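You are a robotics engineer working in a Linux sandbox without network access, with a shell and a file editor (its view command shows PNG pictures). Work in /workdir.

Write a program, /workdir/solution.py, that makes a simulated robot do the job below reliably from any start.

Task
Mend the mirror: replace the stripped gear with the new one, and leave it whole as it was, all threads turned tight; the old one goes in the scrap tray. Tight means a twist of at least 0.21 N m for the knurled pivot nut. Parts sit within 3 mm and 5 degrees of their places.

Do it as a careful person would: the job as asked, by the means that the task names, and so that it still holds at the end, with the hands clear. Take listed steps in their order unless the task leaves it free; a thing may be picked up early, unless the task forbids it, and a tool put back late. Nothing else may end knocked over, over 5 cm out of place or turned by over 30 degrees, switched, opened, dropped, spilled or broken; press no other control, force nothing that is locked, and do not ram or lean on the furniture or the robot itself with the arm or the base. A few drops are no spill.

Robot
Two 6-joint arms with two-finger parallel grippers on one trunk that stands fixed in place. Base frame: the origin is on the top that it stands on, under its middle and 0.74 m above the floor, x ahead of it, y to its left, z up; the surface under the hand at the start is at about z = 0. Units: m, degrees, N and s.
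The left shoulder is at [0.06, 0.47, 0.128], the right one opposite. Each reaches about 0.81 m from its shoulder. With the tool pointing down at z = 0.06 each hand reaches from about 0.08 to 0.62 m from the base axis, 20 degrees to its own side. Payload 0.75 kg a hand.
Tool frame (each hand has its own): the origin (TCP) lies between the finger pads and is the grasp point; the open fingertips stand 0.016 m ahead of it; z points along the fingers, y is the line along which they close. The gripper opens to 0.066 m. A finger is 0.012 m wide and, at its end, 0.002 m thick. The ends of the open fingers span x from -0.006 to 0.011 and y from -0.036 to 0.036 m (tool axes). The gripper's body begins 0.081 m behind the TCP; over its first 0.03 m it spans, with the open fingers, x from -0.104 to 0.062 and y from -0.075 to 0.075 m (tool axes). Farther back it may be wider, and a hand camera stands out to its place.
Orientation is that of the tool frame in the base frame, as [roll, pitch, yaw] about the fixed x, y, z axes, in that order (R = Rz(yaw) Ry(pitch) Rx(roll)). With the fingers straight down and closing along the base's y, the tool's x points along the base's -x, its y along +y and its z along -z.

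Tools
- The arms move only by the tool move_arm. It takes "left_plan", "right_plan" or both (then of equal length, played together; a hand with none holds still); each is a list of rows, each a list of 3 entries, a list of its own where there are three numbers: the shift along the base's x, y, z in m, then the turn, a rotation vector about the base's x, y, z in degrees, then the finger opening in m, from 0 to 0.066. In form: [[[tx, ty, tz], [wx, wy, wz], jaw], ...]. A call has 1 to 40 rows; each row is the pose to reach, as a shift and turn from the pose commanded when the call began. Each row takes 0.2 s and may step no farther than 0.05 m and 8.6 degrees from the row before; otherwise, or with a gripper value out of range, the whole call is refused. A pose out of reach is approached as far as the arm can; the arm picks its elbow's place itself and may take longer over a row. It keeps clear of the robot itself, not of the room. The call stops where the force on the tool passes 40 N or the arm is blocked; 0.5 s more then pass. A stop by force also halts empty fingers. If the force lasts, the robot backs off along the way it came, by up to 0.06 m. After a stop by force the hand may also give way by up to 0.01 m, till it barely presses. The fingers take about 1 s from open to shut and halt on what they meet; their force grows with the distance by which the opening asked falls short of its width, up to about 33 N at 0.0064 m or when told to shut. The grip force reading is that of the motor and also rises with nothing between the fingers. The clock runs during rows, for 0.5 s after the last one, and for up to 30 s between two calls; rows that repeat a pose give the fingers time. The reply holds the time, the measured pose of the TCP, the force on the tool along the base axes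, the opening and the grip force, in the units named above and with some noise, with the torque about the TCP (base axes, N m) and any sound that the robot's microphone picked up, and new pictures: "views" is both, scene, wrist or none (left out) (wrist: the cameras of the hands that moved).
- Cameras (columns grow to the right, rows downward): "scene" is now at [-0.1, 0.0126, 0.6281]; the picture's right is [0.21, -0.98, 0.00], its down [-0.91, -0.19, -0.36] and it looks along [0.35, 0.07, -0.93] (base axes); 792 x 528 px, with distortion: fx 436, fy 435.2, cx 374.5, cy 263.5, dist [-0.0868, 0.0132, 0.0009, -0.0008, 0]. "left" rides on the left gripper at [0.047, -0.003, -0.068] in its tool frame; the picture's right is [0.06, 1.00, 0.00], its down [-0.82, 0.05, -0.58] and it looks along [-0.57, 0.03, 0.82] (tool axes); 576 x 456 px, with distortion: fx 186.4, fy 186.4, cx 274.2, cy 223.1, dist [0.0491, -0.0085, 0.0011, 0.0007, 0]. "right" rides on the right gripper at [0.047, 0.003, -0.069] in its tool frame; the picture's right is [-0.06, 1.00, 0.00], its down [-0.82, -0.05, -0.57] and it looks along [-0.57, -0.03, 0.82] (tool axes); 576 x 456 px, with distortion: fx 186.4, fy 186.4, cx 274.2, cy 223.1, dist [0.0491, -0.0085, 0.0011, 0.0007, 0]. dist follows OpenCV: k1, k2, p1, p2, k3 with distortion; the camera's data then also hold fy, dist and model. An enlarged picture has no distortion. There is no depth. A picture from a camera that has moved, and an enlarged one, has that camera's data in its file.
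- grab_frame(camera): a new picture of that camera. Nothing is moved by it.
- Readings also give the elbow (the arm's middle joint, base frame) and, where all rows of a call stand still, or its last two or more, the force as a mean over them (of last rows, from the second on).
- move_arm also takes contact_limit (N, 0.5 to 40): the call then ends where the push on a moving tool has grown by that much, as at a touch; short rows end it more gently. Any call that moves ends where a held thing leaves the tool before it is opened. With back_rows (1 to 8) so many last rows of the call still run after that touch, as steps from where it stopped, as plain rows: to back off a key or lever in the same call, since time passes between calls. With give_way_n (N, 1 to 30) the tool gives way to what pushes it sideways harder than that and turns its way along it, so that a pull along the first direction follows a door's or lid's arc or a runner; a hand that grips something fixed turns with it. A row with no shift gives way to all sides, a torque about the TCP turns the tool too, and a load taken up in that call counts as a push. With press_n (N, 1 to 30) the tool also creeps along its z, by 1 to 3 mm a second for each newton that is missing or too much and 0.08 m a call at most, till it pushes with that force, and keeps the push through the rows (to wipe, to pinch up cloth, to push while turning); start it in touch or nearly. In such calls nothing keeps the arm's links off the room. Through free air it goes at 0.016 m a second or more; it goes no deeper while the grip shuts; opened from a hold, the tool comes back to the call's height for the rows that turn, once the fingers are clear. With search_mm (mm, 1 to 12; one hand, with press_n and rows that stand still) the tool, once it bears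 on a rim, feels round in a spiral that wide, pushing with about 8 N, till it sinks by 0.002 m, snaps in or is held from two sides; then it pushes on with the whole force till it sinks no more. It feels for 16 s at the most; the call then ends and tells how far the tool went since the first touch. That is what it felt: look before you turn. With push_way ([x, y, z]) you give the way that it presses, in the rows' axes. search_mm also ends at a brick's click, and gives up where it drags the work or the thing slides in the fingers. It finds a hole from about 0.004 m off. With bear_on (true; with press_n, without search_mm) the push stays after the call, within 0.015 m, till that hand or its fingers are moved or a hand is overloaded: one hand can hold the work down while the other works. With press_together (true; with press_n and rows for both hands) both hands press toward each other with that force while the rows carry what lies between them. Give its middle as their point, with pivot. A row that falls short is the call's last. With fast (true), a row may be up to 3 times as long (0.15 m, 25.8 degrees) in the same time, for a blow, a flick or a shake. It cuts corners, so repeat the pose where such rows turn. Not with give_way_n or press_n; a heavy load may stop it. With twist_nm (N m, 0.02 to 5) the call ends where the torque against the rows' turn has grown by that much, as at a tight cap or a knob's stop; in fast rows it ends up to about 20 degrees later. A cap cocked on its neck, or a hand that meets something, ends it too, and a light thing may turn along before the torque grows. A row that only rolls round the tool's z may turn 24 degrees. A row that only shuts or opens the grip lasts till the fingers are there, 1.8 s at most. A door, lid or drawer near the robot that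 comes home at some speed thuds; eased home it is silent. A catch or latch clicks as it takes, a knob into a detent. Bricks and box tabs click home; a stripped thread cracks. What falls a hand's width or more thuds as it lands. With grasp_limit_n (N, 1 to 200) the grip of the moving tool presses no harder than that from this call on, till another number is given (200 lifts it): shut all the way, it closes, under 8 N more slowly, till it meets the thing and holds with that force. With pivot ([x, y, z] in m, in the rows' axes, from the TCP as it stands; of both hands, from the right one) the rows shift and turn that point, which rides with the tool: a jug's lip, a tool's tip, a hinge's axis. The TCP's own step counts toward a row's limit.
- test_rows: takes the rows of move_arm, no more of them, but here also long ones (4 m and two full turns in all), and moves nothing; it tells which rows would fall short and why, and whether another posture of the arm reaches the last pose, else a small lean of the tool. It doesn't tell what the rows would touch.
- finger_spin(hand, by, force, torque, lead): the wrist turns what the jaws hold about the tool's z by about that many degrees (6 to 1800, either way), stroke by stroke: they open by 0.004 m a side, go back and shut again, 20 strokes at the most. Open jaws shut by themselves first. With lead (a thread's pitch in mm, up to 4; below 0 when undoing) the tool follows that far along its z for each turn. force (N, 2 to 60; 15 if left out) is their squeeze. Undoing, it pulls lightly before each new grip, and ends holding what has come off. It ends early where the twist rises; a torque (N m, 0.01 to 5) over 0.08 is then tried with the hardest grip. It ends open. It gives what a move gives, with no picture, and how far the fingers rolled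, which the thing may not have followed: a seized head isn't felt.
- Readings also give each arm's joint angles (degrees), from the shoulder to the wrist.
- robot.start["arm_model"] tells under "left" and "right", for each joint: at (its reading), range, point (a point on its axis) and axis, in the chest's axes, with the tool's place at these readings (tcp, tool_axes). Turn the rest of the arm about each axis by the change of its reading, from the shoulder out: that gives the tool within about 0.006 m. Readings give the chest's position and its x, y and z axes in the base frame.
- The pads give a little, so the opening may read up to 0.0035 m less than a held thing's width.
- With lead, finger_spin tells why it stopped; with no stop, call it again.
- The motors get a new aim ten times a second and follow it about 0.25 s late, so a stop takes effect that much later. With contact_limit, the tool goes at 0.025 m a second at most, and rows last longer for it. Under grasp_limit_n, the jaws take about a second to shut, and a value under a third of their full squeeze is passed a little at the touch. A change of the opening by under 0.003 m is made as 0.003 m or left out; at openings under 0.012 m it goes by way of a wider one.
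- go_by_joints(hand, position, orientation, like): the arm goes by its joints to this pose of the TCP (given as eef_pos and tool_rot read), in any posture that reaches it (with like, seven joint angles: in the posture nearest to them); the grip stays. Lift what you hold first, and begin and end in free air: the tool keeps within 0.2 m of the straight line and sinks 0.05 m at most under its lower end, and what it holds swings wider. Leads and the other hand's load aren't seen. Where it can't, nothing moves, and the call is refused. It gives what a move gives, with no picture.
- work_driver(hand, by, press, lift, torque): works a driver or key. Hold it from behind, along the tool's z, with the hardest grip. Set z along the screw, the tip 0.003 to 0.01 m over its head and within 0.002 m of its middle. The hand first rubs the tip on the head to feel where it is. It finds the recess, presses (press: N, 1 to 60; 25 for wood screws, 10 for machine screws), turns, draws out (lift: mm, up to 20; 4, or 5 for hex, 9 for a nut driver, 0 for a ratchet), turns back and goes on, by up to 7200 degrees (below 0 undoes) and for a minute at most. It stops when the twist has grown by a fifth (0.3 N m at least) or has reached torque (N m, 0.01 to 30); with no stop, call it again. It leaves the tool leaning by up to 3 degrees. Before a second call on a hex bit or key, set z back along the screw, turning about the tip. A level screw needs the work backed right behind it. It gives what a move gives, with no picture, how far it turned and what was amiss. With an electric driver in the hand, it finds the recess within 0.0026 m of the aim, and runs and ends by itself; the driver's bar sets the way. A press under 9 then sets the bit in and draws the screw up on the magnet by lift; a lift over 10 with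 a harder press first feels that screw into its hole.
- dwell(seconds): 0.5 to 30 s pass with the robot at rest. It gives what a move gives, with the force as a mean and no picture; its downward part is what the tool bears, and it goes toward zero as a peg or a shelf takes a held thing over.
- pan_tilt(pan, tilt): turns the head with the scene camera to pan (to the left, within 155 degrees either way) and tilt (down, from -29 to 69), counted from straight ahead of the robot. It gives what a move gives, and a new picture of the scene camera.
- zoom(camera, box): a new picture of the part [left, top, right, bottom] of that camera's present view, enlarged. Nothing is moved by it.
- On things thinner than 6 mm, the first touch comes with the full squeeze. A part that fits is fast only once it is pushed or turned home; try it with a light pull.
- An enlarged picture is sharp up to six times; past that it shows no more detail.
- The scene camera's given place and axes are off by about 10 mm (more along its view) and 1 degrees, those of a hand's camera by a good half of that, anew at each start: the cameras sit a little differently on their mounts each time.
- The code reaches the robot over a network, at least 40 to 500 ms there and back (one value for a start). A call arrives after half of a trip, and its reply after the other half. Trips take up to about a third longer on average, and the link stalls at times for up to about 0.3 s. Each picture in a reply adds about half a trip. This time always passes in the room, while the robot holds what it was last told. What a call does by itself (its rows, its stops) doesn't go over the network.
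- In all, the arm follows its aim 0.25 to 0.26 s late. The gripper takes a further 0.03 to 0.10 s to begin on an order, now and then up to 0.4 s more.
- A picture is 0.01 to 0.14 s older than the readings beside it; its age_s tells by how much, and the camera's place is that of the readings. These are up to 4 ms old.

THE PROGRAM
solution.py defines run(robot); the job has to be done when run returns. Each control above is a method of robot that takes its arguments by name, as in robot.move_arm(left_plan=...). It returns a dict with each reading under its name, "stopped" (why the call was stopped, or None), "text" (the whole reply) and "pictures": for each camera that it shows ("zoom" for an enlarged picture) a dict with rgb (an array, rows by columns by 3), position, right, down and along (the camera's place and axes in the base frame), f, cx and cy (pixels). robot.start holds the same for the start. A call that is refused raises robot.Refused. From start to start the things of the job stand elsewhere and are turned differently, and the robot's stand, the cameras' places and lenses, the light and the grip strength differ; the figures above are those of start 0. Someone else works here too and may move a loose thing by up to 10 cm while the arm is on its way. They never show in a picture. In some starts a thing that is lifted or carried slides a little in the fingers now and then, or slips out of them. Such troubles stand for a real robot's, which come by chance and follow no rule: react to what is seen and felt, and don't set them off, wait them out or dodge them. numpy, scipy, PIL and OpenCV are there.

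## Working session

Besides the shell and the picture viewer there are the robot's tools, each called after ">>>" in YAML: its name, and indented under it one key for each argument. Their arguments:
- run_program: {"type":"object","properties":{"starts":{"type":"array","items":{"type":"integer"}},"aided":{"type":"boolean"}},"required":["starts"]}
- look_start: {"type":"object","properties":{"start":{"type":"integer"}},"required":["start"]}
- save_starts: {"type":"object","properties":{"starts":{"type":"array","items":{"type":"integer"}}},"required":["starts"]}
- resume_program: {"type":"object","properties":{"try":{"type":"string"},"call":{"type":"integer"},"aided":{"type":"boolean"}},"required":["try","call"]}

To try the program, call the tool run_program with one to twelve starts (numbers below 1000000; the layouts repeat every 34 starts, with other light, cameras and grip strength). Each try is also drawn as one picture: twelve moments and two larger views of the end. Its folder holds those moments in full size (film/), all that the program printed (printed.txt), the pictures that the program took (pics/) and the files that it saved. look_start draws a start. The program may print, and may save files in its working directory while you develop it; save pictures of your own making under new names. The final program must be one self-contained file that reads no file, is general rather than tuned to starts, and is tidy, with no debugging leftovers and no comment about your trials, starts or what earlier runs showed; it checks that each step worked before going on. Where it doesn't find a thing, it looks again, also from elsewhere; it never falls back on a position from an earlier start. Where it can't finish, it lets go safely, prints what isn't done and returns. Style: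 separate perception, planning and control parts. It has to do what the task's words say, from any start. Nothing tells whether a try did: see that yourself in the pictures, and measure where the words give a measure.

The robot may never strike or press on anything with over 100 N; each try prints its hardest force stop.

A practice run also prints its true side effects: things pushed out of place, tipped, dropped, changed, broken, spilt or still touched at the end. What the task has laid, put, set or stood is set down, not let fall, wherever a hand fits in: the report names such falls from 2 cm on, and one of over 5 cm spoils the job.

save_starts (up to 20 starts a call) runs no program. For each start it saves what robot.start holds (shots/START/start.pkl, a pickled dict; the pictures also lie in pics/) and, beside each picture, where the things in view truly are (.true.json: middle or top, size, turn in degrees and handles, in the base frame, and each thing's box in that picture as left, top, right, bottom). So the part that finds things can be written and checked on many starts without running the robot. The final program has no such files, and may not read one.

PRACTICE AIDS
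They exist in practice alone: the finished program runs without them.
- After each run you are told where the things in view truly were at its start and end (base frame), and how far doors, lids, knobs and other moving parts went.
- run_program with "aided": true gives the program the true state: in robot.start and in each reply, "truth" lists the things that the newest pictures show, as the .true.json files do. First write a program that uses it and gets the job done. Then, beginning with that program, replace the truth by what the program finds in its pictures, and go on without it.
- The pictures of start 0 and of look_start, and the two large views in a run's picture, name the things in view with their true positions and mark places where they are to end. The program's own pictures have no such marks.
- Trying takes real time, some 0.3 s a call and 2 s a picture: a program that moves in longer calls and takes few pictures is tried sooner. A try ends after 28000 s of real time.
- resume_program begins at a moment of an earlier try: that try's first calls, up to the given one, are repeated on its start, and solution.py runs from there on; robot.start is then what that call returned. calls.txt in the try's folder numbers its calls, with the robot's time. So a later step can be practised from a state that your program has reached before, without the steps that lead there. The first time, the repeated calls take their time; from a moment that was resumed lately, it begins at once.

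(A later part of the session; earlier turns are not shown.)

```bash
cd /workdir && cat src/f2_porter.py src/f3_fitter.py src/g_repair.py
```

```text
class Porter:
    """Moves parts about on the table."""

    def __init__(self, bench, lookout):
        self.bench, self.lookout = bench, lookout

    def set_down(self, hand, tool):
        """Stand the load where it is at this pose of the tool, and draw the hand away."""
        part = hand.load
        hand.line_to(raised(tool, 0.022))
        hand.settle(raised(tool, 0.012), 0.002, 1)
        height = hand.feel_down(raised(tool, -0.024)) - 0.024
        note("rest", part.name, height)
        if not -0.018 < height < 0.010:
            raise Trouble(f"the {part.name} found no flat place to stand on")
        hand.relax()
        self.bench.lying[part] = self.bench.standing(hand.let_go(part.parting))
        hand.rise(part.height + 0.015)

    def park(self, hand, taker=None, leans=UPRIGHT_ONLY, or_anywhere=False):
        """Stand the load on bare table, where this hand or another can take it again."""
        self.lookout.look_round()
        plan = partial(plan_parking, self.bench, hand.chain, hand.load, hand.grip)
        choice = plan(taker and taker.chain, leans)
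        if choice.room < GOOD_ROOM and or_anywhere:
            choice = plan()
        elif choice.room < GOOD_ROOM and hand.load is OLD_GEAR and taker and COVER in self.bench.mounted:
            on_cover = plan_handover_on_cover(self.bench, hand.chain, hand.load, hand.grip, taker.chain)
            choice = max(choice, on_cover, key=lambda option: option.room)
        if choice.room < LEAST_ROOM:
            raise Trouble(f"there is no room on the table for the {hand.load.name}")
        tool = choice.tool
        frame = tool @ hand.grip
        hand.travel(raised(tool, 0.04))
        hand.see_load()
        self.set_down(hand, frame @ inverse(hand.grip))

    def choose_grasp(self, part, *ways):
        """The first of these ways, each a hand and its leans, that gives a good grasp of a part, and the tool's pose."""
        bench = self.bench
        for least_room in (FAIR_ROOM, LEAST_ROOM, 0.001):
            for way in ways:
                hand, leans = way
                hand.jaw = part.opening
                grasps = plan_grasps(hand.chain, part, bench.lying[part], bench.obstacles(part), leans)
                tool = hand.first_in_reach(grasps, least_room)
                if tool is not None:
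                    return way, tool
        bench.lose(part)
        raise Trouble(f"no hand can get at the {part.name}")

    def pick_up(self, hand, part, tool):
        """Take a part from where it stands, looking at it twice on the way down to a pose of the tool."""
        bench = self.bench
        self.lookout.calibrate(hand, at_post=False)
        hand.jaw = part.opening
        hand.travel(lifted(hand.chain, tool, tool[2, 3] + 0.09))
        for within in (0.025, 0.008):
            frame = bench.lying[part]
            fit = find_part(hand.see(frame, part.body.half[0] + within, part.height), part, frame, within)
            note("find", part.name, fit, frame)
            if fit.support < 0.5:
                bench.lose(part)
                raise Trouble(f"the {part.name} is not where it was")
            bench.lying[part] = upright(fit.frame[:3, 3], heading_of(fit.frame if part is COVER else frame))
            tool = bench.lying[part] @ inverse(frame) @ tool
            if clearances(hand.chain, [hand.chain.joints(tool)], hand.shape, bench.obstacles(part))[0] < 0.001:
                raise Trouble(f"the hand has no room at the {part.name}")
            hand.line_to(raised(tool, part.height - part.grip_height + 0.012))
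        hand.line_to(tool, 0.008)
        hand.settle(tool, 0.0008, 2)
        hand.close_on(part, upright(fit.frame[:3, 3], heading_of(fit.frame)))
        del bench.lying[part]
        hand.rise(0.025)
        hand.see_load()

    def fetch(self, hand, part, leans=UPRIGHT_ONLY):
        """Get a part into this hand; where it cannot take it as it stands, it is first moved to a better place."""
        direct, carrier = (hand, leans), hand.partner
        if carrier.load is not part:
            way, tool = self.choose_grasp(part, direct, (hand, ANY_LEAN), (hand.partner, ANY_LEAN))
            carrier = way[0]
            self.pick_up(carrier, part, tool)
            if way is direct:
                return
        self.park(carrier, hand, leans)
        self.pick_up(hand, part, self.choose_grasp(part, direct)[1])

    def tool_over_tray(self, hand):
        tool = hand.first_in_reach(plan_scrapping(self.bench, hand.chain, hand.load, hand.grip), 0.001)
        if tool is None:
            raise Trouble("there is no room for the hand over the tray")
        return tool

    def lay_in_tray(self, hand):
        """Lay the load in the tray, which is looked at again from right above, and see that it lies there."""
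        bench, part = self.bench, hand.load
        self.lookout.look_round()
        for _ in range(4):
            if bench.tray is None:
                break
            expected, tool = bench.tray, self.tool_over_tray(hand)
            hand.travel(lifted(hand.chain, tool, 0.12))
            if not self.lookout.note_tray(hand.look(past_load=True)):
                bench.tray = None
                hand.rest()
                self.lookout.look_round()
            elif length((bench.tray - expected)[:3, 3]) < 0.025:
                hand.see_load()
                tool = self.tool_over_tray(hand)
                hand.travel(raised(tool, 0.05))
                self.set_down(hand, tool)
                return self.check_in_tray(hand, part)
        raise Trouble("the scrap tray is not to be found")

    def check_in_tray(self, hand, part):
        bench = self.bench
        hand.rise(0.07)
        self.lookout.note_tray(hand.look())
        bench.lose(part)
        guess = bench.last_seen[part]
        fit = find_part(hand.see(guess, part.radius + 0.025, part.height), part, guess, 0.025)
        inside = place(inverse(bench.tray), fit.frame[:3, 3])
        note("in tray", fit, guess, inside)
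        if fit.support < 0.5 or np.any(abs(inside) > TRAY.half - [0.012, 0.012, 0.0]):
            raise Trouble(f"the {part.name} is not to be seen in the tray")


class Fitter:
    """Works at the post with one hand."""

    PITCH = 0.00175
    NUT_FREE = 0.127
    NUT_OPENING = 0.042
    LIGHT_GRIP = 18
    AIMED_TWIST, LEAST_TWIST = 0.30, 0.235
    HOPS = [np.zeros(3)] + [about_z(angle) @ [0.002, 0, 0] for angle in np.array([0, 180, 60, 240, 120, 300]) * DEG]

    def __init__(self, hand, bench, lookout):
        self.hand, self.bench, self.lookout = hand, bench, lookout

    def frame_at(self, part, height):
        """A part's pose at a height on the post."""
        return self.bench.mirror @ raised(part.mounted, height - part.seat)

    @property
    def load_height(self):
        return (inverse(self.bench.mirror) @ self.hand.pose @ self.hand.grip)[2, 3]

    def sight(self, part):
        """Look down on the post with open fingers; returns the height at which the part shows on it, or None."""
        self.hand.jaw = part.opening
        shot = self.lookout.sight_post(self.hand, covered=part is COVER)
        return height_on_post(shot, self.bench.mirror, part)

    # ---- Taking parts off

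    def take_off(self, part):
        hand = self.hand
        height = self.sight(part) or part.seat
        frame = self.frame_at(part, height)
        tool = frame @ tool_on(part, np.pi)
        hand.line_to(raised(tool, part.height - part.grip_height + 0.006), 0.015)
        hand.line_to(tool, 0.01)
        if part is NUT:
            self.unscrew(height)
        else:
            hand.settle(tool, 0.0008, 2)
            hand.close_on(part, frame)
        self.bench.mounted.remove(part)
        hand.rise(POST_TOP + 0.014 - self.load_height, 0.008)
        hand.see_load()

    def regrip_nut(self, roll, height, force):
        """Let go of the nut, turn the hand to a roll angle, and take the nut again."""
        hand, frame = self.hand, self.frame_at(NUT, height)
        if hand.load is not None:
            hand.let_go(self.NUT_OPENING)
        hand.roll_to(roll)
        hand.settle(frame @ tool_on(NUT, heading_of(inverse(frame) @ hand.pose)), 0.0008, 2)
        hand.close_on(NUT, frame, force)

    def nut_comes_up(self):
        """Whether the held nut follows a light pull."""
        hand, start = self.hand, self.hand.pose
        hand.line_to(raised(start, 0.006), 0.003, free=False)
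        risen = hand.pose[2, 3] - start[2, 3]
        note("pull", risen, hand.push)
        if risen < 0.0035:
            hand.relax()
        return risen >= 0.0035

    def unscrew(self, height):
        hand = self.hand
        low, high = plan_strokes(hand.chain, hand.pose, self.bench.obstacles(NUT))
        for _ in range(int(12 * 2 * np.pi / (high - low))):
            self.regrip_nut(high, height, hand.FULL_GRIP)
            hand.roll_to(low)
            if hand.twist > -0.22:
                height = min(self.NUT_FREE, height + (high - low) / (2 * np.pi) * self.PITCH)
            hand.grip = inverse(hand.pose) @ self.frame_at(NUT, height)
            note("stroke", height, hand.twist, quiet=True)
            if height > self.NUT_FREE - 0.002 and self.nut_comes_up():
                return
        raise Trouble("the nut does not come off")

    # ---- Putting parts on

    def tool_for(self, height):
        """The tool's pose that has its load on the post at a height."""
        part, held = self.hand.load, inverse(self.hand.grip)
        heading = 0.0 if part is COVER else np.pi - heading_of(held)
        return self.frame_at(part, height) @ upright([0, 0, 0], heading) @ held

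    def holds_squarely(self):
        """Whether the load sits in the fingers well enough to be put on."""
        part, held = self.hand.load, inverse(self.hand.grip)
        miss = difference(held, tool_on(part, heading_of(held)))
        slack = 1.0 if part is NUT else 2.0
        note("square", miss)
        return length(miss[3:5]) < 0.002 * slack and -0.0025 < miss[5] < 0.003 * slack and tilt_of(held) < 4 * DEG * slack

    def bring_over_post(self):
        hand = self.hand
        hand.travel(self.tool_for(POST_TOP + 0.014))
        hand.see_load()
        return self.holds_squarely()

    def feed_down(self, start, end):
        """Lower the load over the post to a height, trying to the sides where it is held up."""
        hand, height = self.hand, start
        for hop in self.HOPS:
            above = shifted(self.tool_for(height), hop)
            hand.line_to(above, 0.012)
            hand.settle(above, 0.0005, 4)
            hand.feel_down(shifted(self.tool_for(end - 0.010), hop), hand.FIRM)
            note("fed", round(1e3 * (self.load_height - end), 1), hand.push, difference(hand.pose, self.tool_for(self.load_height)))
            if self.load_height < end + 0.0035:
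                return
            height = self.load_height + 0.004
        raise Trouble(f"the {hand.load.name} does not go down the post")

    def put_on(self, part):
        hand, heard = self.hand, len(self.hand.link.sounds)
        if part is NUT:
            self.feed_down(POST_TOP + 0.004, self.NUT_FREE)
            self.screw_on()
        else:
            self.feed_down(0.078 if part is COVER else POST_TOP + 0.004, part.seat)
            hand.relax()
            self.bench.mounted.append(part)
        hand.let_go()
        self.withdraw(part)
        if self.sight(part) not in (None, part.seat):
            raise Trouble(f"the {part.name} is not down on its seat")
        if part is COVER and "snap" not in hand.link.sounds[heard:]:
            self.press_cover()

    def withdraw(self, part):
        """Draw the open fingers up along the post, clear of a part on it."""
        hand = self.hand
        clear = self.frame_at(part, max(POST_TOP, part.seat + part.height) + 0.012)
        hand.line_to(clear @ tool_on(NUT, heading_of(inverse(clear) @ hand.pose)), 0.015)

    def screw_on(self):
        """Start the nut under a light push, run it down with a light grip, and tighten it.

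        On the seated nut the light grip slips: the twist rises, or the hand strays from the post.
        """
        hand = self.hand
        low, high = plan_strokes(hand.chain, hand.pose, self.bench.obstacles())
        hand.roll_to(high)
        self.bench.mounted.append(NUT)
        height, idle = self.NUT_FREE, [0.04] * 3
        hand.relax()
        while height > NUT.seat - 3 * self.PITCH:
            self.regrip_nut(low, max(height, NUT.seat), self.LIGHT_GRIP)
            centred = hand.pose
            steps = 1 if height > NUT.seat + 2 * self.PITCH else int(np.ceil((high - low) / (44 * DEG)))
            for _ in range(steps):
                hand.roll_by((high - low) / steps)
                height -= (high - low) / steps / (2 * np.pi) * self.PITCH
                note("run", height, hand.twist, length((hand.pose - centred)[:2, 3]))
                if hand.twist > np.median(idle) + 0.09 or length((hand.pose - centred)[:2, 3]) > 0.003:
                    if self.tighten(low, max(height, NUT.seat), np.median(idle)):
                        return
                    break
                idle.append(hand.twist)
        raise Trouble("the nut does not get tight")

    def tighten(self, roll, height, idle):
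        """Turn the nut on in small steps with the full grip; returns whether it took the twist that makes it tight."""
        hand, peak, held = self.hand, 0.0, 0.0
        self.regrip_nut(roll, height, hand.FULL_GRIP)
        for step in range(16):
            hand.roll_by(2 * DEG)
            peak = max(peak, hand.twist - idle)
            if hand.twist - idle > self.LEAST_TWIST:
                held = max(held, hand.steady_twist() - idle)
            note("tighten", hand.twist - idle, held, float(idle))
            if held > self.AIMED_TWIST or (step > 2 and peak < 0.1):
                break
        return held > self.LEAST_TWIST

    def press_cover(self):
        """Press on the cover with the fingertips until it snaps home."""
        hand, heard = self.hand, len(self.hand.link.sounds)
        hand.jaw = 0.016
        for along in (0.004, 0.028, -0.020):
            top = self.frame_at(COVER, COVER.seat) @ hanging([along, 0, COVER.height + TIP_AHEAD], np.pi)
            hand.line_to(raised(top, 0.008))
            for depth in np.arange(0.0, 0.024, 0.002):
                hand.lower_to(raised(top, -depth))
                if "snap" in hand.link.sounds[heard:] or hand.push > 32:
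                    break
            note("pressed", float(depth), hand.push)
            hand.line_to(raised(top, 0.008), 0.006)
            if "snap" in hand.link.sounds[heard:] and self.sight(COVER) == COVER.seat:
                return
        raise Trouble("the cover does not snap home")


class Repair:
    """The steps of the repair. Each picks up from wherever a failed attempt has left things."""

    ATTEMPTS = 6

    def __init__(self, robot):
        self.link, self.bench = Link(robot), Bench()
        self.hands = [Hand(self.link, name, self.bench) for name in ("left", "right")]
        self.hands[0].partner, self.hands[1].partner = self.hands[::-1]
        self.lookout = Lookout(self.link, self.bench, self.hands)
        self.porter = Porter(self.bench, self.lookout)
        self.fitter = None

    def steps(self):
        yield "look over the bench", self.get_ready
        for part in (COVER, NUT, SPRING, RING, OLD_GEAR):
            yield f"take off the {part.name}", partial(self.remove, part)
        for part in (NEW_GEAR, RING, SPRING, NUT, COVER):
            yield f"put on the {part.name}", partial(self.install, part)
        yield "lay the stripped gear in the scrap tray", self.scrap
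        yield "clear the hands", self.stand_clear

    def get_ready(self):
        if self.fitter is None:
            self.lookout.survey()
            hand = min(self.hands, key=lambda hand: place(inverse(self.bench.mirror), hand.chain.shoulder)[0])
            self.fitter = Fitter(hand, self.bench, self.lookout)
        self.lookout.calibrate(self.fitter.hand, at_post=True)
        self.lookout.search(NEW_GEAR)

    def locate(self, part):
        """Make sure that a part's whereabouts are known; one that fell may have come down on the post."""
        bench = self.bench
        if part in bench.mounted or part in bench.lying or any(hand.load is part for hand in self.hands):
            return
        if length((bench.last_seen[part] - bench.mirror)[:2, 3]) < 0.04 and self.fitter.sight(part):
            bench.mounted.append(part)
        else:
            self.lookout.search(part)

    def remove(self, part):
        hand = self.fitter.hand
        self.locate(part)
        if part in self.bench.mounted:
            self.fitter.take_off(part)
        if hand.load is part:
            self.porter.park(hand, self.scrapper if part is OLD_GEAR else None, ANY_LEAN, or_anywhere=True)

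    @property
    def scrapper(self):
        """The hand on the tray's side."""
        if self.bench.tray is None:
            return self.fitter.hand.partner
        return min(self.hands, key=lambda hand: length(hand.chain.shoulder - self.bench.tray[:3, 3]))

    def scrap(self):
        hand = self.scrapper
        self.locate(OLD_GEAR)
        if hand.load is None:
            self.porter.fetch(hand, OLD_GEAR, ANY_LEAN)
        self.porter.lay_in_tray(hand)

    def install(self, part):
        hand = self.fitter.hand
        self.locate(part)
        if part in self.bench.mounted:
            self.fitter.take_off(part)
        if hand.load is None:
            self.porter.fetch(hand, part)
        if not self.fitter.bring_over_post():
            self.porter.park(hand)
            raise Trouble(f"the {part.name} sat askew in the fingers")
        self.fitter.put_on(part)

    def stand_clear(self):
        for hand in self.hands:
            hand.rest()

    def back_off(self):
        """Draw the hands straight up from whatever they were at; a part that is on the post stays there."""
        for hand in self.hands:
            if not hand.resting:
                hand.anchor()
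                if hand.load in self.bench.mounted:
                    hand.let_go()
                over_post = length((hand.pose - self.bench.mirror)[:2, 3]) < 0.05
                hand.rise(max(0.0, (0.22 if over_post else 0.12) - hand.pose[2, 3]))

    def attempt(self, step):
        for attempts_left in reversed(range(self.ATTEMPTS)):
            try:
                if attempts_left < self.ATTEMPTS - 1 and self.bench.mirror is not None:
                    self.back_off()
                return step()
            except Trouble as trouble:
                note("TROUBLE", trouble)
                if not attempts_left:
                    raise

    def give_up(self):
        """Set down what the hands hold, and take them out of the way."""
        if self.bench.mirror is None:
            return
        with suppress(Trouble):
            self.back_off()
        for hand in self.hands:
            with suppress(Trouble):
                if hand.load is not None:
                    self.porter.park(hand)
                hand.rest()

    def carry_out(self):
        steps = list(self.steps())
        for index, (name, step) in enumerate(steps):
            mark(self, name, index)
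            try:
                self.attempt(step)
            except Trouble as trouble:
                self.give_up()
                print(f"Stopped: {trouble}. Not done: {'; '.join(name for name, _ in steps[index:])}.")
                return
        print("The mirror is mended, and the stripped gear lies in the scrap tray.")


def run(robot):
    Repair(robot).carry_out()
```

```bash
cd /workdir && cat dev/rec.py dev/drop.py dev/survey.py dev/ld.py dev/ed.py dev/show.py dev/state.py; ls; ls runs* 2>/dev/null | tail -40
```

```text
# ---------------- dev recording ----------------
import pickle as _pk, base64 as _b64
np.set_printoptions(precision=4, suppress=True, linewidth=200)
LOG = []; NOTE = []; STATES = {}; TAG = ['']; BASE = [0]
_call = Link.call
def _logged(self, control, **a):
    r = _call(self, control, **a)
    LOG.append((control, a, {k: v for k, v in r.items() if k not in ('pictures', 'text')}, list(r.get('pictures', {}) or {})))
    for k in r:
        if 'out of reach' in k or 'fall short' in k: note('SHORT', control, str(r[k])[:110])
    if r.get('stopped'): note('STOP', str(r['stopped'])[:150])
    if r.get('heard'): note('SOUND', r['heard'])
    return r
Link.call = _logged
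_look = Arm.look
def _looked(self, *a, **k):
    s = _look(self, *a, **k); s.call = len(LOG)
    NOTE.append(dict(call=len(LOG), arm=self.name, frame=s.frame.copy(), mount=self.mount.copy(), given=self.given_mount.copy(), gap=self.gap, offsets=self.offsets.copy(), tag=TAG[0], truth=self.link.readings.get('truth'),
        load=self.load and self.load.name, grip=None if self.load is None else self.grip.copy(), mirror=self.bench.mirror, mounted=[p.name for p in self.bench.mounted], lying={p.name: f for p, f in self.bench.lying.items()}))
    return s
Arm.look = _looked
def dump(): _pk.dump((LOG, NOTE), open('log.pkl', 'wb')); _pk.dump(STATES, open('states.pkl', 'wb'))
def fmt(d): return '%s deg %s mm' % (np.degrees(d[:3]).round(1), (d[3:] * 1e3).round(1))
def truth(link, name):
    for r in [link.robot.start] + [l[2] for l in LOG][::-1][:0]:
        pass
    for r in [l[2] for l in LOG][::-1] + [link.robot.start]:
        for t in r.get('truth') or []:
            if t['name'].endswith(name): return t
FULL = []
def note(*a, quiet=False):
    out = []; a = list(a)
    while a:
        x = a.pop(0)
        if isinstance(x, Fit): out.append('%.2f/%d' % (x.support, x.seen)); out.append(fmt(difference(x.frame, a.pop(0))) if a else '')
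        elif isinstance(x, np.ndarray) and x.shape == (6,): out.append(fmt(x))
        elif isinstance(x, float): out.append('%.4f' % x)
        else: out.append(str(x))
    line = '[%d] ' % (len(LOG) + BASE[0]) + ' '.join(out); FULL.append(line)
    if out[0] == 'TROUBLE': print(TAG[0], line)
_PARTS = {p.name: p for p in (OLD_GEAR, NEW_GEAR, RING, SPRING, NUT, COVER)}
_KEYS = ('aim', 'jaw', 'offsets', 'sag', 'mount', 'grip', 'anchored', 'resting', 'calibrated')
def mark(job, tag, index=0):
    b = job.bench; TAG[0] = tag; FULL.append('== %s call %d t %s' % (tag, len(LOG) + BASE[0], job.link.readings['clock']))
    if job.fitter is None: return
    STATES[len(LOG) + BASE[0]] = _pk.dumps(dict(index=index, fitter=job.fitter.hand.name, mirror=b.mirror, tray=b.tray, clutter=[(s.frame, s.half, s.round, s.bevel) for s in b.clutter], table=b.table.astype(np.int8),
        mounted=[p.name for p in b.mounted], lying={p.name: f for p, f in b.lying.items()},
        hands=[dict({k: getattr(h, k) for k in _KEYS}, load=h.load and h.load.name) for h in job.hands]))
def restore(job, call, text):
    d = _pk.loads(_b64.b64decode(text)); b = job.bench; BASE[0] = call
    b.mirror, b.tray, b.clutter, b.table = d['mirror'], d['tray'], [Solid(*s) for s in d['clutter']], d['table'].astype(int)
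    b.mounted = [_PARTS[n] for n in d['mounted']]; b.lying = {_PARTS[n]: f for n, f in d['lying'].items()}
    for h, s in zip(job.hands, d['hands']):
        h.__dict__.update(s); h.load = s['load'] and _PARTS[s['load']]
        if h.name == d['fitter']: job.fitter = Fitter(h, b, job.lookout)
    return d['index']
def run(robot):
    job = Repair(robot)
    try:
        if 'RESUME' in globals():
            index = restore(job, *RESUME); steps = list(job.steps()); job.steps = lambda: steps[index:globals().get('UNTIL')]
        job.carry_out()
    finally:
        dump(); open('notes.txt', 'w').write('\n'.join(FULL) + '\n')

# ---------------- dev: induced drops ----------------
DROPS = dict(at=None, used=set(), rng=None, chance=globals().get('CHANCE', lambda tag: 1.0))
_rise = Hand.rise
def _armed_rise(self, *a, **k):
    if DROPS['rng'] is None: DROPS['rng'] = np.random.default_rng(int(self.lens.rgb[::9, ::9].sum()) + globals().get('SEED', 0))
    r = DROPS['rng']
    if self.load is not None and TAG[0] not in DROPS['used']:
        DROPS['used'].add(TAG[0])
        if r.random() < DROPS['chance'](TAG[0]): DROPS['at'] = self.link.readings['clock'] + (r.uniform(0.8, 4.5) if r.random() < .5 else r.uniform(4.5, 9))
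    return _rise(self, *a, **k)
Hand.rise = _armed_rise
_feel = Hand.feel_down
def _unarmed(self, *a, **k):
    DROPS['at'] = None
    return _feel(self, *a, **k)
Hand.feel_down = _unarmed
_send = Arm.send
def _dropping(self, aims, **o):
    if self.load is not None and DROPS['at'] is not None:
        k = max(0, int((DROPS['at'] - self.link.readings['clock']) / .2) - 5)
        if k < min(len(aims), 34):
            DROPS['at'] = None; batch = (aims + [aims[-1]] * 4)[:k + 4]; plan = self.plan_for(batch); self.jaw = min(WIDE_OPEN, 2 * self.load.radius + .008)
            for row in plan[self.name + '_plan'][k:]: row[2] = self.jaw
            self.link.call('move_arm', **plan); self.aim = batch[-1]; self.anchored = False
            here = place(inverse(self.bench.mirror), (self.pose @ self.grip)[:3, 3]); note('DROP', self.load.name, 'near', here.round(3))
            DROPS['last'] = self.load
            return 'dropped'
    return _send(self, aims, **o)
Arm.send = _dropping
_locate = Repair.locate
def _located(self, part):
    try:
        _locate(self, part)
    finally:
        if DROPS.pop('last', None) is part:
            seen = [t for l in LOG[::-1][:40] for t in l[2].get('truth') or [] if t['name'].endswith(part.name)]
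            true = place(inverse(self.bench.mirror), seen[0]['centre']).round(3) if seen else None
            mine = 'post' if part in self.bench.mounted else place(inverse(self.bench.mirror) @ self.bench.lying[part], part.height / 2 * UP).round(3) if part in self.bench.lying else None
            line = 'FELL %s true %s size %s found %s' % (part.name, true, seen and seen[0].get('size'), mine); note(line); print(line)
Repair.locate = _located

def _survey(self):
    self.ATTEMPTS = 2
    steps = list(self.steps()); steps = steps[:7] + [steps[10]]
    for index, (name, step) in enumerate(steps):
        mark(self, name, index)
        try:
            if index == 6: self.porter.fetch(self.fitter.hand, NEW_GEAR); self.fitter.bring_over_post(); self.porter.park(self.fitter.hand)
            elif index == 7: self.porter.fetch(self.fitter.hand, COVER); self.fitter.bring_over_post(); self.fitter.hand.let_go(); DROPS['last'] = COVER; self.bench.last_seen[COVER] = self.bench.mirror; raise Trouble('let go')
            else: self.attempt(step)
        except Trouble as t:
            print('FAILED', name, t); DROPS['at'] = None; h = self.fitter.hand
            with suppress(Trouble):
                self.back_off()
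                if index > 5: self.locate(NEW_GEAR if index == 6 else COVER)
            with suppress(Trouble):
                for p, hd in (([0, 0, .24], np.pi), ([-.04, 0, .24], 0.6 * np.pi)):
                    h.go_to_view(place(self.bench.mirror, p), heading_of(self.bench.mirror) + hd); h.look(); h.look(place(self.bench.mirror, grid([-.11, .07], [-.08, .08], [0, .13]))); note('EXTRA')
CHANCE = lambda tag: 0.0 if tag == 'take off the drive cover' else 1.0
Repair.carry_out = _survey
"""load src modules into one namespace + dev helpers"""
import glob,json,pickle,sys,time
for _f in sorted(glob.glob('/workdir/src/*.py')): exec(compile(open(_f).read(),_f,'exec'))
np.set_printoptions(precision=4,suppress=True,linewidth=180)
def pic(path):
    j=json.load(open(path+'.json')); j['rgb']=cv2.imread(path+'.png')[:,:,::-1].copy(); return j
def rpy(v): return Rotation.from_euler('xyz',v,degrees=True).as_matrix()
def canvas(shot,scale=1,gamma=.7):
    im=(255*(shot.rgb/255.)**gamma).astype(np.uint8); im[~shot.free]=im[~shot.free]//2+np.array([60,0,60],np.uint8)
    return cv2.resize(im,None,fx=scale,fy=scale,interpolation=cv2.INTER_CUBIC)
def dots(im,px,scale=1,col=(0,255,0),r=1):
    for p in px:
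        if abs(p).max()<5000: cv2.circle(im,tuple(np.round(((p+.5)*scale-.5)*16).astype(int).tolist()),int(16*r),col,-1,cv2.LINE_AA,4)
    return im
def sheet(ims,cols,path='/tmp/m.png',labels=None):
    h=max(i.shape[0] for i in ims); w=max(i.shape[1] for i in ims); rows=-(-len(ims)//cols); S=np.zeros((rows*h,cols*w,3),np.uint8)
    for k,i in enumerate(ims):
        if labels: cv2.putText(i,str(labels[k]),(4,14),cv2.FONT_HERSHEY_SIMPLEX,.45,(0,255,255),1,cv2.LINE_AA)
        S[k//cols*h:k//cols*h+i.shape[0],k%cols*w:k%cols*w+i.shape[1]]=i
    cv2.imwrite(path,S[:,:,::-1])
def fmt(d): return '%s deg %s mm'%(np.degrees(d[:3]).round(2),(d[3:]*1e3).round(1))
def load(run):
    "shots taken through Arm.look in a recorded run (matched from the end of the pics folder)"
    LOG,NOTE=pickle.load(open(f'/workdir/runs/{run}/log.pkl','rb')); files=sorted(glob.glob(f'/workdir/runs/{run}/pics/*.png'))
    calls=[i+1 for i,(c,a,r,pics) in enumerate(LOG) for _ in pics]; byc=dict(zip(calls,files[-len(calls):])); out=[]
    for n in NOTE:
        s=Shot(pic(byc[n['call']][:-4]),n['frame']); s.tool=n['frame']@inverse(n['mount']); mask_fingers(s,s.tool,n['gap']); s.n=n; s.name=byc[n['call']].split('/')[-1][:-4]; out.append(s)
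    return out
def overlay(s,outline_of,frame,scale=1):
    O,px,n=visible_edges(s,outline_of,frame); im=canvas(s,scale)
    if len(O):
        off,st=s.edges_near(px,n,O[:,6],2); ok=(st>.02)&(abs(off)<1.2); dots(im,px[ok],scale); dots(im,px[~ok],scale,(255,0,0))
    return im
PARTS={p.name:p for p in(OLD_GEAR,NEW_GEAR,RING,SPRING,NUT,COVER)}
def by_call(run,base=0): return {s.n['call']+base:s for s in load(run)}
QUIET=[False]
def note(*a,quiet=False):
    if not QUIET[0] and not quiet: print('  ',*[('%.2f/%d'%(x.support,x.seen) if isinstance(x,Fit) else '' if isinstance(x,np.ndarray) else '%.4f'%x if isinstance(x,float) else x) for x in a],end='')
def edit(p, *pairs):
    p='/workdir/'+p; s=open(p).read()
    for a,b in pairs:
        if isinstance(a,tuple):
            i=s.index(a[0]); j=s.index(a[1],i) if a[1] else len(s); s=s[:i]+b+s[j:]
        else:
            assert a in s,(p,a); s=s.replace(a,b)
    open(p,'w').write(s)
from ld import *
run=sys.argv[1]; LOG,NOTE=pickle.load(open(f'/workdir/runs/{run}/log.pkl','rb')); base=int(sys.argv[2]); rng=[tuple(map(int,a.split('-'))) for a in sys.argv[3:]]
aim={}; 
for i,(c,a,r,p) in enumerate(LOG):
    n=i+1+base
    if c!='move_arm' and c not in('finger_spin','dwell'): continue
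    h='left' if 'left_plan' in a or a.get('hand')=='left' else 'right'
    if any(lo<=n<=hi for lo,hi in rng):
        rows=a.get(h+'_plan',[[[0]*3,[0]*3,0]]); last=rows[-1]
        print(n,'t%.1f'%r['clock'],len(rows),'d',(np.array(last[0])*1e3).round(1),np.round(last[1],1),'p',(np.array(r[h+'_eef_pos'])*1e3).round(1),'F',r[h+'_contact_force'],'T',r[h+'_ft_torque'][2],'g',r[h+'_finger_gap'],r[h+'_gripper_force'],'roll',r[h+'_joint angles'][-1],{k:v for k,v in a.items() if 'plan' not in k} or '',(r['stopped'] or '')[:40])
import sys,pickle,base64
run,call=sys.argv[1],int(sys.argv[2]); S=pickle.load(open(f'/workdir/runs/{run}/states.pkl','rb'))
open('/workdir/dev/st.py','w').write('RESUME = (%d, %r)\n'%(call,base64.b64encode(S[call]).decode()))
build.sh
dev
pics
runs
shots
solution.py
src
start0
013_start5
014_start0
015_start0
016_start0
017_start0
017_start4
018_start0
019_start0
020_start0
021_start0
022_start0
023_start12
023_start14
023_start5
023_start8
024_start5
025_start1
025_start10
025_start11
025_start13
025_start15
025_start2
025_start3
025_start4
025_start5
025_start6
025_start7
025_start9
026_start34
026_start35
026_start36
026_start39
026_start40
026_start44
026_start45
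026_start46
026_start50
026_start51
026_start52
026_start53
```

```bash
cd /workdir && cat dev/mock.py dev/t_cal.py dev/t_spring.py dev/t_held.py dev/t11.py
```

```text
"""kinematic mock: whole job with perception replaced by truth; finds planning dead ends. usage: mock.py k0 k1 (k<20: known layouts, else random)"""
exec(open('/workdir/dev/ld.py').read())
VERB=[False]; LOGS=[]
def note(*a,quiet=False):
    if a[0]=='TROUBLE': LOGS.append('%s: %s'%(STEP[0],a[1]))
STEP=['']
def mark(job,name,index=0): STEP[0]=name
def layout(k):
    if k<20: return pickle.load(open('/workdir/dev/layouts.pkl','rb'))[k]
    r=np.random.default_rng(k)
    while True:
        if r.random()<.5: m=upright([r.choice([.135,.135,.185,.115]),r.choice([0,.1,.1,.2,.05,.15,.25]),0],-np.pi/2)
        else: m=upright([r.choice([.115,.165,.215,.265]),r.choice([-.05,-.1,-.15,-.2,-.25,0]),0],np.pi/2)
        tray=m@upright([r.uniform(.25,.43),r.uniform(-.13,.13),0],r.uniform(-40,40)*DEG); gear=m@upright([r.uniform(-.27,.16),r.uniform(-.14,.14),0])
        board=m@upright([r.uniform(-.08,.09),r.uniform(.13,.29),0],np.pi/2+r.uniform(-20,20)*DEG)
        if heading_of(m)>0: board=m@upright([r.uniform(-.08,.09),m[0,3]+r.uniform(.08,.2),0],np.pi/2+r.uniform(-20,20)*DEG)
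        sol=[*ROBOT_BODY,*(s.moved(m) for s in MIRROR_BODY),*(s.moved(board) for s in BOARD)]; g=gear[:3,3]
        fl=place(tray,grid([-.065,0,.065],[-.05,0,.05],[.014]))
        if min(s.distance(g+.007*UP) for s in sol+[TRAY.moved(tray)])<.045 or min(s.distance(fl).min() for s in sol)<.01 or min(g[0],tray[0,3])<0.0: continue
        if min(s.moved(board).distance(place(m,grid([-.11,0,.1,.27],[-.06,.06],[.01,.1]))).min() for s in BOARD)<.03: continue
        if HEAD.moved(m).distance(tray[:3,3]+.1*UP)<.035: continue
        sh=Kinematics(1 if heading_of(m)<0 else -1).shoulder
        if length((m[:3,3]-sh)[:2])>.5 or length((tray[:3,3]-sh*[1,-1,1])[:2])>.45 or length((g-sh)[:2])>.5: continue
        return m,tray,gear,board
REAL=dict(spot_mirror=spot_mirror,spot_board=spot_board)
class W: pass
class Robot:
    class Refused(Exception): pass
    def __init__(s):
        s.cmd={'left':hanging([.33,.44,.3],np.pi),'right':hanging([.3,-.47,.32],np.pi)}; s.gap={'left':.066,'right':.066}; s.held={}; s.calls=0; s.worst=(1,''); s.start=s.reply(); s.rows=0
    def reply(s):
        s.calls+=1; r={'stopped':None,'clock':0,'pictures':{k:None for k in('left','right','scene','zoom')}}
        for h,p in s.cmd.items():
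            r.update({h+'_eef_pos':p[:3,3],h+'_tool_rot':Rotation.from_matrix(p[:3,:3]).as_euler('xyz',degrees=True),h+'_finger_gap':s.gap[h],h+'_joint angles':np.zeros(7),h+'_contact_force':np.zeros(3),h+'_ft_torque':np.zeros(3)})
        return r
    def __getattr__(s,n): return lambda **a:s.reply()
    def move_arm(s,**a):
        h='left' if 'left_plan' in a else 'right'; K=Kinematics(1 if h=='left' else -1); c0=s.cmd[h]; P=[]; prev=np.zeros(6)
        for t,w,j in a[h+'_plan']:
            d=np.r_[np.array(w)*DEG,t]; roll=abs(unit(turn_vector(turn(d[:3])@turn(prev[:3]).T))@c0[:3,2])>.99
            if length(d[3:]-prev[3:])>.05 or length(turn_vector(turn(d[:3])@turn(prev[:3]).T))>(24 if roll else 8.6)*DEG: raise s.Refused('row too long')
            prev=d; P.append(K.joints(nudged(c0,d))); s.rows+=1
        s.cmd[h]=tool=K.tool(P[-1])
        if length((tool-nudged(c0,d))[:3,3])>.002: LOGS.append('%s: short by %.3f'%(STEP[0],length((tool-nudged(c0,d))[:3,3])))
        if h in s.held:
            p,g=s.held[h]; W.parts[p]=tool@g
            if j>0: del s.held[h]; W.parts[p]=W.settle(p,W.parts[p]); s.gap[h]=j
        elif j==0:
            p=min(W.parts,key=lambda p:length(place(W.parts[p],(p.grip_height+.016)*UP)-tool[:3,3])); s.held[h]=(p,inverse(tool)@W.parts[p]); s.gap[h]=2*p.radius-.001
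        else: s.gap[h]=j
        sol=[*ROBOT_BODY,*(x.moved(W.m) for x in MIRROR_BODY if x in(HEAD,BRACKET,SAIL,PLATE)),*(x.moved(W.tray) for x in TRAY_WALLS),*([] if W.board is None else (x.moved(W.board) for x in BOARD))]
        P=P[::2]+P[-1:]; room=clearances(K,P,hand_points(s.gap[h]),sol).min()
        if room<s.worst[0]: s.worst=(room,STEP[0])
        return s.reply()
def floor_of(p,f):
    l=inverse(W.m)@f
    if length((l-p.mounted)[:2,3])<.004 and not(p is OLD_GEAR and W.on(COVER)): return p.seat
    if W.on(COVER) and length((l-COVER.mounted)[:2,3])<.03: return .1402
    if TRAY.moved(W.tray).distance(f[:3,3]*[1,1,0]+.01*UP)<0: return .004
    return 0.
W.on=lambda p:length((inverse(W.m)@W.parts[p]-p.mounted)[:3,3])<.004
W.settle=lambda p,f:levelled(f,floor_of(p,f))
class Shot:
    def __init__(s,*a): s.frame=np.eye(4)
    given_frame=staticmethod(lambda p:np.eye(4))
    def mask_out(s,*a): pass
    def within(s,f): s.tool=f; return s
Arm.look=lambda s,points=None:Shot(); Arm.calibrate_camera=lambda s:True; Arm.aim_for=lambda s,j,m=0:s.chain.tool(j); Arm.anchor=lambda s:(setattr(s,'aim',s.read_pose),setattr(s,'anchored',True))
zoom_box=lambda *a:None; Hand.level_by=lambda s,seen,*a:seen
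spot_mirror=lambda *a:W.m; spot_board=lambda *a:W.board; spot_tray=lambda *a:W.tray
find_mirror=fit_mirror=lambda *a:Fit(W.m,.9,200); find_part=lambda shot,p,*a,**k:Fit(W.parts[p],.9,200); spot_likely_places=lambda shot,p,*a:[W.parts[p]]
fit_held=lambda shot,p,g:Fit(inverse(shot.tool)@W.parts[p],.9,200); height_on_post=lambda shot,m,p:p.seat if W.on(p) else None
def spot_bare_table(shot,solids):
    x0,x1=(-.085,.7) if heading_of(W.m)<0 else(-.4,W.m[0,3]+.225); eye=np.array([-.1,0,.628]); around=np.vstack([circle(r,0,8)[:,:3] for r in(.015,.032)]); P=(WORK_AREA[:,None]+around).reshape(-1,3)
    hid=np.any([s.grown(.012).hides(eye,P) for s in solids if s.top<.6],0).reshape(len(WORK_AREA),-1); off=((P[:,0]<x0)|(P[:,0]>x1)).reshape(len(WORK_AREA),-1)
    return np.where((off&~hid).any(1),-1,~hid.any(1))
def feel_down(s,goal,h=0):
    f=s.pose@s.grip; d=f[2,3]-s.load.radius*np.sin(tilt_of(f))-(.127 if s.load is NUT and floor_of(NUT,f)>.1 else floor_of(s.load,f)); s.line_to(raised(s.pose,-min(d,s.pose[2,3]-goal[2,3]))); return s.pose[2,3]-goal[2,3]
Hand.feel_down=feel_down
def unscrew(s,height):
    h=s.hand; lo,hi=plan_strokes(h.chain,h.pose,s.bench.obstacles(NUT)); W.info.append('stroke %.0f'%np.degrees(hi-lo)); s.regrip_nut(hi,height,200); h.roll_to(lo)
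def screw_on(s):
    h=s.hand; lo,hi=plan_strokes(h.chain,h.pose,s.bench.obstacles()); h.roll_to(hi); s.bench.mounted.append(NUT); s.regrip_nut(lo,NUT.seat,18)
Fitter.unscrew=unscrew; Fitter.screw_on=screw_on; Fitter.press_cover=lambda s:None
def trial(k):
    W.m,W.tray,gear,W.board=layout(k); W.parts={p:W.m@p.mounted for p in(OLD_GEAR,RING,SPRING,NUT,COVER)}; W.parts[NEW_GEAR]=gear; W.info=[]; LOGS.clear()
    r=Robot(); t0=time.time(); job=Repair(r); import io,contextlib; o=io.StringIO()
    with contextlib.redirect_stdout(o): job.carry_out()
    ok=o.getvalue().startswith('The mirror'); I=inverse(W.m)
    print(k,'OK ' if ok else 'BAD',W.m[:2,3].round(2),'tray',(I@W.tray)[:2,3].round(2),'gear',(I@gear)[:2,3].round(2),'calls',r.calls,'rows',r.rows,'room %.0f'%(r.worst[0]*1e3),r.worst[1][:18],*W.info,'%.0fs'%(time.time()-t0),list(dict.fromkeys(LOGS)) or '',flush=True)
    return job
if __name__=='__main__':
    for a in sys.argv[1:]:
        for k in(range(*map(int,a.split(':'))) if ':' in a else [int(a)]): trial(k)
from ld import *
ims=[];labels=[]; show=sys.argv[1]=='show'
for run in sys.argv[1+show:]:
    S=load(run)
    for a,b in zip(S,S[1:]):
        if b.n['call']==a.n['call']+2 and a.n['gap']>.06 and abs(b.n['gap']-.028)<.003 and a.n['load'] is None and b.n['load'] is None:
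            for s in(a,b): s.frame=s.n['given']; s.free[:]=True
            t0=time.time(); f=find_fingers([a,b],[a.n['gap'],b.n['gap']]); print(run,a.n['arm'],a.n['call'],'%.2f'%f.support,fmt(difference(f.frame,np.eye(4))),'%.1fs'%(time.time()-t0))
            if show:
                for s in(a,b): ims.append(cv2.resize(overlay(s,lambda e:finger_outline(s.n['gap']),f.frame),None,fx=.7,fy=.7,interpolation=cv2.INTER_AREA)); labels.append('%s %d %.2f'%(run[-7:],s.n['call'],f.support))
if show: sheet(ims[:12],4,labels=labels)
from ld import *
ims=[];labels=[]
for run in sys.argv[1:]:
    for c,s in by_call(run).items():
        if s.n['load']=='pivot spring' and s.rgb.shape[0]>100 and LOGOK(s) if False else s.n['load']=='pivot spring':
            w=s.within(s.tool); f=fit_held(w,SPRING,s.n['grip']); w.free[:]=True
            ims.append(cv2.resize(overlay(w,lambda e:part_outline(SPRING,e),f.frame),None,fx=.7,fy=.7,interpolation=cv2.INTER_AREA)); labels.append('%s %d %.2f sw %.0f'%(run[-7:],c,f.support,np.degrees(np.arcsin(f.frame[0,2]))))
sheet(ims,4,labels=labels)
from ld import *
ims=[];labels=[]
for a in sys.argv[1:]:
    run,calls=a.split(':'); S=by_call(run)
    for c in map(int,calls.split(',')):
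        s=S[c]; part=PARTS[s.n['load']]; w=s.within(s.tool); f=fit_held(w,part,s.n['grip'])
        ims.append(cv2.resize(overlay(w,lambda e:part_outline(part,e),f.frame),None,fx=.7,fy=.7,interpolation=cv2.INTER_AREA)); labels.append('%s %d %.2f gap %.1f'%(run[-7:],c,f.support,s.n['gap']*1e3))
sheet(ims,4,labels=labels)
from ld import *
ims=[];labels=[]
for a in sys.argv[1:]:
    run,calls=a.split(':'); S=by_call(run); LOG,NOTE=pickle.load(open(f'/workdir/runs/{run}/log.pkl','rb')); cs=list(map(int,calls.split(',')))
    for c in cs:
        s=S[c]; ims.append(cv2.resize(canvas(s),None,fx=.7,fy=.7,interpolation=cv2.INTER_AREA)); labels.append('%s %d'%(run[-7:],c))
    last=None
    for i in range(cs[0]-8,cs[-1]+6):
        for t in LOG[i][2].get('truth') or []:
            if 'nut' in t['name'] and (t['centre'],t['yaw'],t['tilt'])!=last: last=(t['centre'],t['yaw'],t['tilt']); print(run,i+1,LOG[i][0],last,t['foot_top_z'])
sheet(ims,4,labels=labels)
```

```bash
cd /workdir && for d in runs/023_* runs/025_*; do echo "$d: $(grep -c . $d/notes.txt)"; grep -E "TROUBLE|STOP|SOUND" $d/notes.txt | cut -c1-150 | grep -v -E "pop|snap" | head -8; done; cat /tmp/a.txt | cut -c1-220
```

```text
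runs/023_start12: 301
[322] TROUBLE the pivot spring is not down on its seat
runs/023_start14: 296
[185] TROUBLE the new gear is not where it was
[194] TROUBLE the new gear is not where it was
[203] TROUBLE the new gear is not where it was
[212] TROUBLE the new gear is not where it was
runs/023_start5: 94
[181] TROUBLE the fingers missed the new gear
[181] TROUBLE go_by_joints was refused: it found no way there; nothing moved
[181] TROUBLE go_by_joints was refused: it found no way there; nothing moved
[181] TROUBLE go_by_joints was refused: it found no way there; nothing moved
[181] TROUBLE go_by_joints was refused: it found no way there; nothing moved
[181] TROUBLE go_by_joints was refused: it found no way there; nothing moved
runs/023_start8: 366
[186] STOP stopped in row 7 (left hand): the held thing left the tool; the commanded pose is now the measured one
[187] TROUBLE the new gear slipped from the fingers
[404] TROUBLE the pivot nut slipped from the fingers
[529] TROUBLE the pivot nut slipped from the fingers
[751] TROUBLE the stripped gear is not where it was
runs/025_start1: 272
runs/025_start10: 10
[3] TROUBLE there is no room for the hand to look from
[7] TROUBLE there is no room for the hand to look from
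[11] TROUBLE there is no room for the hand to look from
[15] TROUBLE there is no room for the hand to look from
[19] TROUBLE there is no room for the hand to look from
[23] TROUBLE there is no room for the hand to look from
runs/025_start11: 26
[25] STOP stopped in row 13 (right hand): the held thing left the tool; the commanded pose is now the measured one
[26] TROUBLE the drive cover slipped from the fingers
[30] TROUBLE the hand's camera has lost the mirror
[34] TROUBLE the hand's camera has lost the mirror
[38] TROUBLE the hand's camera has lost the mirror
[42] TROUBLE the hand's camera has lost the mirror
[46] TROUBLE the hand's camera has lost the mirror
runs/025_start13: 261
runs/025_start15: 273
runs/025_start2: 291
[325] STOP stopped in row 7 (left hand): the held thing left the tool; the commanded pose is now the measured one
[325] SOUND thud
[326] TROUBLE the pivot nut slipped from the fingers
runs/025_start3: 268
runs/025_start4: 263
[459] TROUBLE the stripped gear is not where it was
runs/025_start5: 282
runs/025_start6: 310
[589] TROUBLE the left camera does not show the fingers
runs/025_start7: 270
runs/025_start9: 277
[233] TROUBLE the thrust ring is not where it was
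[505] TROUBLE there is no room for the hand over the tray
[508] TROUBLE there is no room for the hand over the tray
[511] TROUBLE there is no room for the hand over the tray
[514] TROUBLE there is no room for the hand over the tray
[517] TROUBLE there is no room for the hand over the tray
[520] TROUBLE there is no room for the hand over the tray
100 OK  [ 0.22 -0.15] tray [ 0.32 -0.1 ] gear [-0.23 -0.06] calls 164 rows 1003 room 0 take off the strip stroke 220 11s 
101 BAD [ 0.22 -0.15] tray [0.39 0.02] gear [0.13 0.1 ] calls 88 rows 477 room -0 take off the strip stroke 220 6s ['put on the new gear: no hand can get at the new gear']
102 OK  [0.18 0.25] tray [ 0.35 -0.03] gear [-0.2   0.12] calls 180 rows 1057 room -0 put on the new gea stroke 220 29s 
103 OK  [ 0.22 -0.15] tray [0.28 0.1 ] gear [-0.24 -0.11] calls 166 rows 1010 room -0 put on the new gea stroke 220 10s 
104 OK  [0.14 0.2 ] tray [ 0.33 -0.06] gear [-0.13  0.11] calls 178 rows 1095 room -0 take off the strip stroke 220 34s 
105 OK  [ 0.22 -0.2 ] tray [ 0.36 -0.04] gear [-0.17 -0.07] calls 179 rows 1090 room -0 put on the new gea stroke 220 26s 
106 OK  [ 0.26 -0.1 ] tray [0.39 0.11] gear [-0.06 -0.12] calls 164 rows 1006 room -0 put on the new gea stroke 220 11s 
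107 OK  [ 0.26 -0.15] tray [0.34 0.06] gear [-0.24 -0.02] calls 165 rows 1014 room -0 take off the strip stroke 220 12s 
108 OK  [ 0.22 -0.2 ] tray [ 0.34 -0.11] gear [-0.16 -0.11] calls 180 rows 1111 room -0 take off the strip stroke 220 25s 
109 OK  [0.22 0.  ] tray [ 0.4  -0.07] gear [-0.15  0.09] calls 164 rows 1018 room -0 put on the new gea stroke 220 10s 
110 OK  [ 0.22 -0.2 ] tray [0.38 0.  ] gear [ 0.11 -0.12] calls 166 rows 1023 room -0 put on the new gea stroke 220 17s 
111 OK  [0.18 0.1 ] tray [0.34 0.04] gear [-0.22  0.08] calls 178 rows 1042 room 0 take off the strip stroke 220 26s 
112 BAD [0.18 0.15] tray [0.37 0.01] gear [ 0.07 -0.12] calls 88 rows 457 room -0 take off the strip stroke 220 9s ['put on the new gear: no hand can get at the new gear']
113 OK  [ 0.16 -0.1 ] tray [0.35 0.01] gear [-0.22 -0.03] calls 164 rows 991 room -0 put on the new gea stroke 220 8s 
114 OK  [0.12 0.15] tray [ 0.33 -0.1 ] gear [0.03 0.12] calls 165 rows 985 room -0 put on the new gea stroke 220 11s 
115 OK  [0.18 0.25] tray [0.39 0.02] gear [ 0.15 -0.12] calls 166 rows 1078 room -0 take off the strip stroke 220 14s 
116 OK  [0.18 0.1 ] tray [0.42 0.11] gear [-0.15  0.13] calls 164 rows 983 room 0 take off the strip stroke 220 13s 
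117 OK  [0.12 0.2 ] tray [0.34 0.12] gear [-0.21  0.13] calls 178 rows 1060 room -0 put on the new gea stroke 220 22s 
118 OK  [0.22 0.  ] tray [ 0.3  -0.07] gear [-0.25  0.05] calls 164 rows 1003 room 0 take off the strip stroke 220 7s 
119 OK  [ 0.22 -0.15] tray [0.43 0.09] gear [-0.17  0.03] calls 164 rows 1011 room -0 take off the strip stroke 220 14s 
120 OK  [0.14 0.2 ] tray [0.31 0.  ] gear [-0.22  0.1 ] calls 178 rows 1034 room -0 put on the new gea stroke 220 23s 
121 OK  [0.14 0.15] tray [0.36 0.06] gear [-0.01 -0.13] calls 165 rows 1072 room -0 take off the strip stroke 220 15s 
122 OK  [ 0.26 -0.1 ] tray [ 0.4  -0.06] gear [-0.26  0.08] calls 165 rows 1027 room -0 put on the new gea stroke 220 12s 
123 OK  [ 0.16 -0.15] tray [0.39 0.02] gear [-0.1  -0.13] calls 164 rows 1019 room -0 put on the new gea stroke 220 31s 
124 OK  [0.18 0.1 ] tray [ 0.32 -0.09] gear [-0.01  0.14] calls 164 rows 995 room 0 take off the strip stroke 220 17s 
125 OK  [ 0.26 -0.1 ] tray [ 0.42 -0.08] gear [-0.14 -0.11] calls 164 rows 1006 room -0 take off the strip stroke 220 10s 
126 OK  [0.14 0.1 ] tray [0.31 0.11] gear [-0.14  0.11] calls 178 rows 1037 room -0 take off the strip stroke 220 26s 
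127 OK  [ 0.16 -0.1 ] tray [0.38 0.01] gear [-0.03 -0.13] calls 164 rows 1009 room -0 take off the strip stroke 220 10s 
128 OK  [ 0.22 -0.15] tray [ 0.33 -0.02] gear [-0.02  0.12] calls 164 rows 1037 room -0 take off the strip stroke 220 10s 
129 OK  [0.14 0.1 ] tray [0.41 0.1 ] gear [0.07 0.11] calls 164 rows 967 room -0 put on the new gea stroke 220 13s 
130 OK  [ 0.12 -0.15] tray [ 0.29 -0.08] gear [ 0.09 -0.13] calls 164 rows 964 room -0 put on the new gea stroke 220 8s 
131 OK  [0.14 0.1 ] tray [0.34 0.03] gear [-0.01  0.11] calls 164 rows 963 room -0 put on the new gea stroke 220 12s 
132 BAD [ 0.22 -0.25] tray [0.32 0.  ] gear [-0.18 -0.09] calls 172 rows 989 room -0 put on the new gea stroke 220 55s ['lay the stripped gear in the scrap tray: there is no clear way for the arm']
133 OK  [ 0.26 -0.1 ] tray [0.34 0.07] gear [-0.22  0.04] calls 164 rows 1002 room -0 put on the new gea stroke 220 15s 
134 OK  [0.14 0.25] tray [ 0.43 -0.02] gear [ 0.11 -0.12] calls 185 rows 1182 room -0 put on the new gea stroke 220 50s ['put on the thrust ring: there is no clear way for the arm', 'put on the thrust ring: the thrust ri
135 OK  [ 0.22 -0.1 ] tray [0.31 0.12] gear [-0.16  0.06] calls 164 rows 1010 room -0 put on the new gea stroke 220 24s 
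136 OK  [ 0.16 -0.25] tray [ 0.4 -0.1] gear [-0.18 -0.07] calls 164 rows 1035 room -0 put on the new gea stroke 220 18s 
137 OK  [0.12 0.1 ] tray [0.25 0.08] gear [0.08 0.12] calls 164 rows 970 room 0 take off the strip stroke 220 20s 
138 OK  [ 0.26 -0.1 ] tray [ 0.34 -0.12] gear [-0.07  0.11] calls 164 rows 1011 room -0 take off the strip stroke 220 23s 
139 OK  [0.12 0.05] tray [ 0.28 -0.11] gear [-0.23  0.08] calls 165 rows 1056 room -0 take off the strip stroke 190 21s 
```

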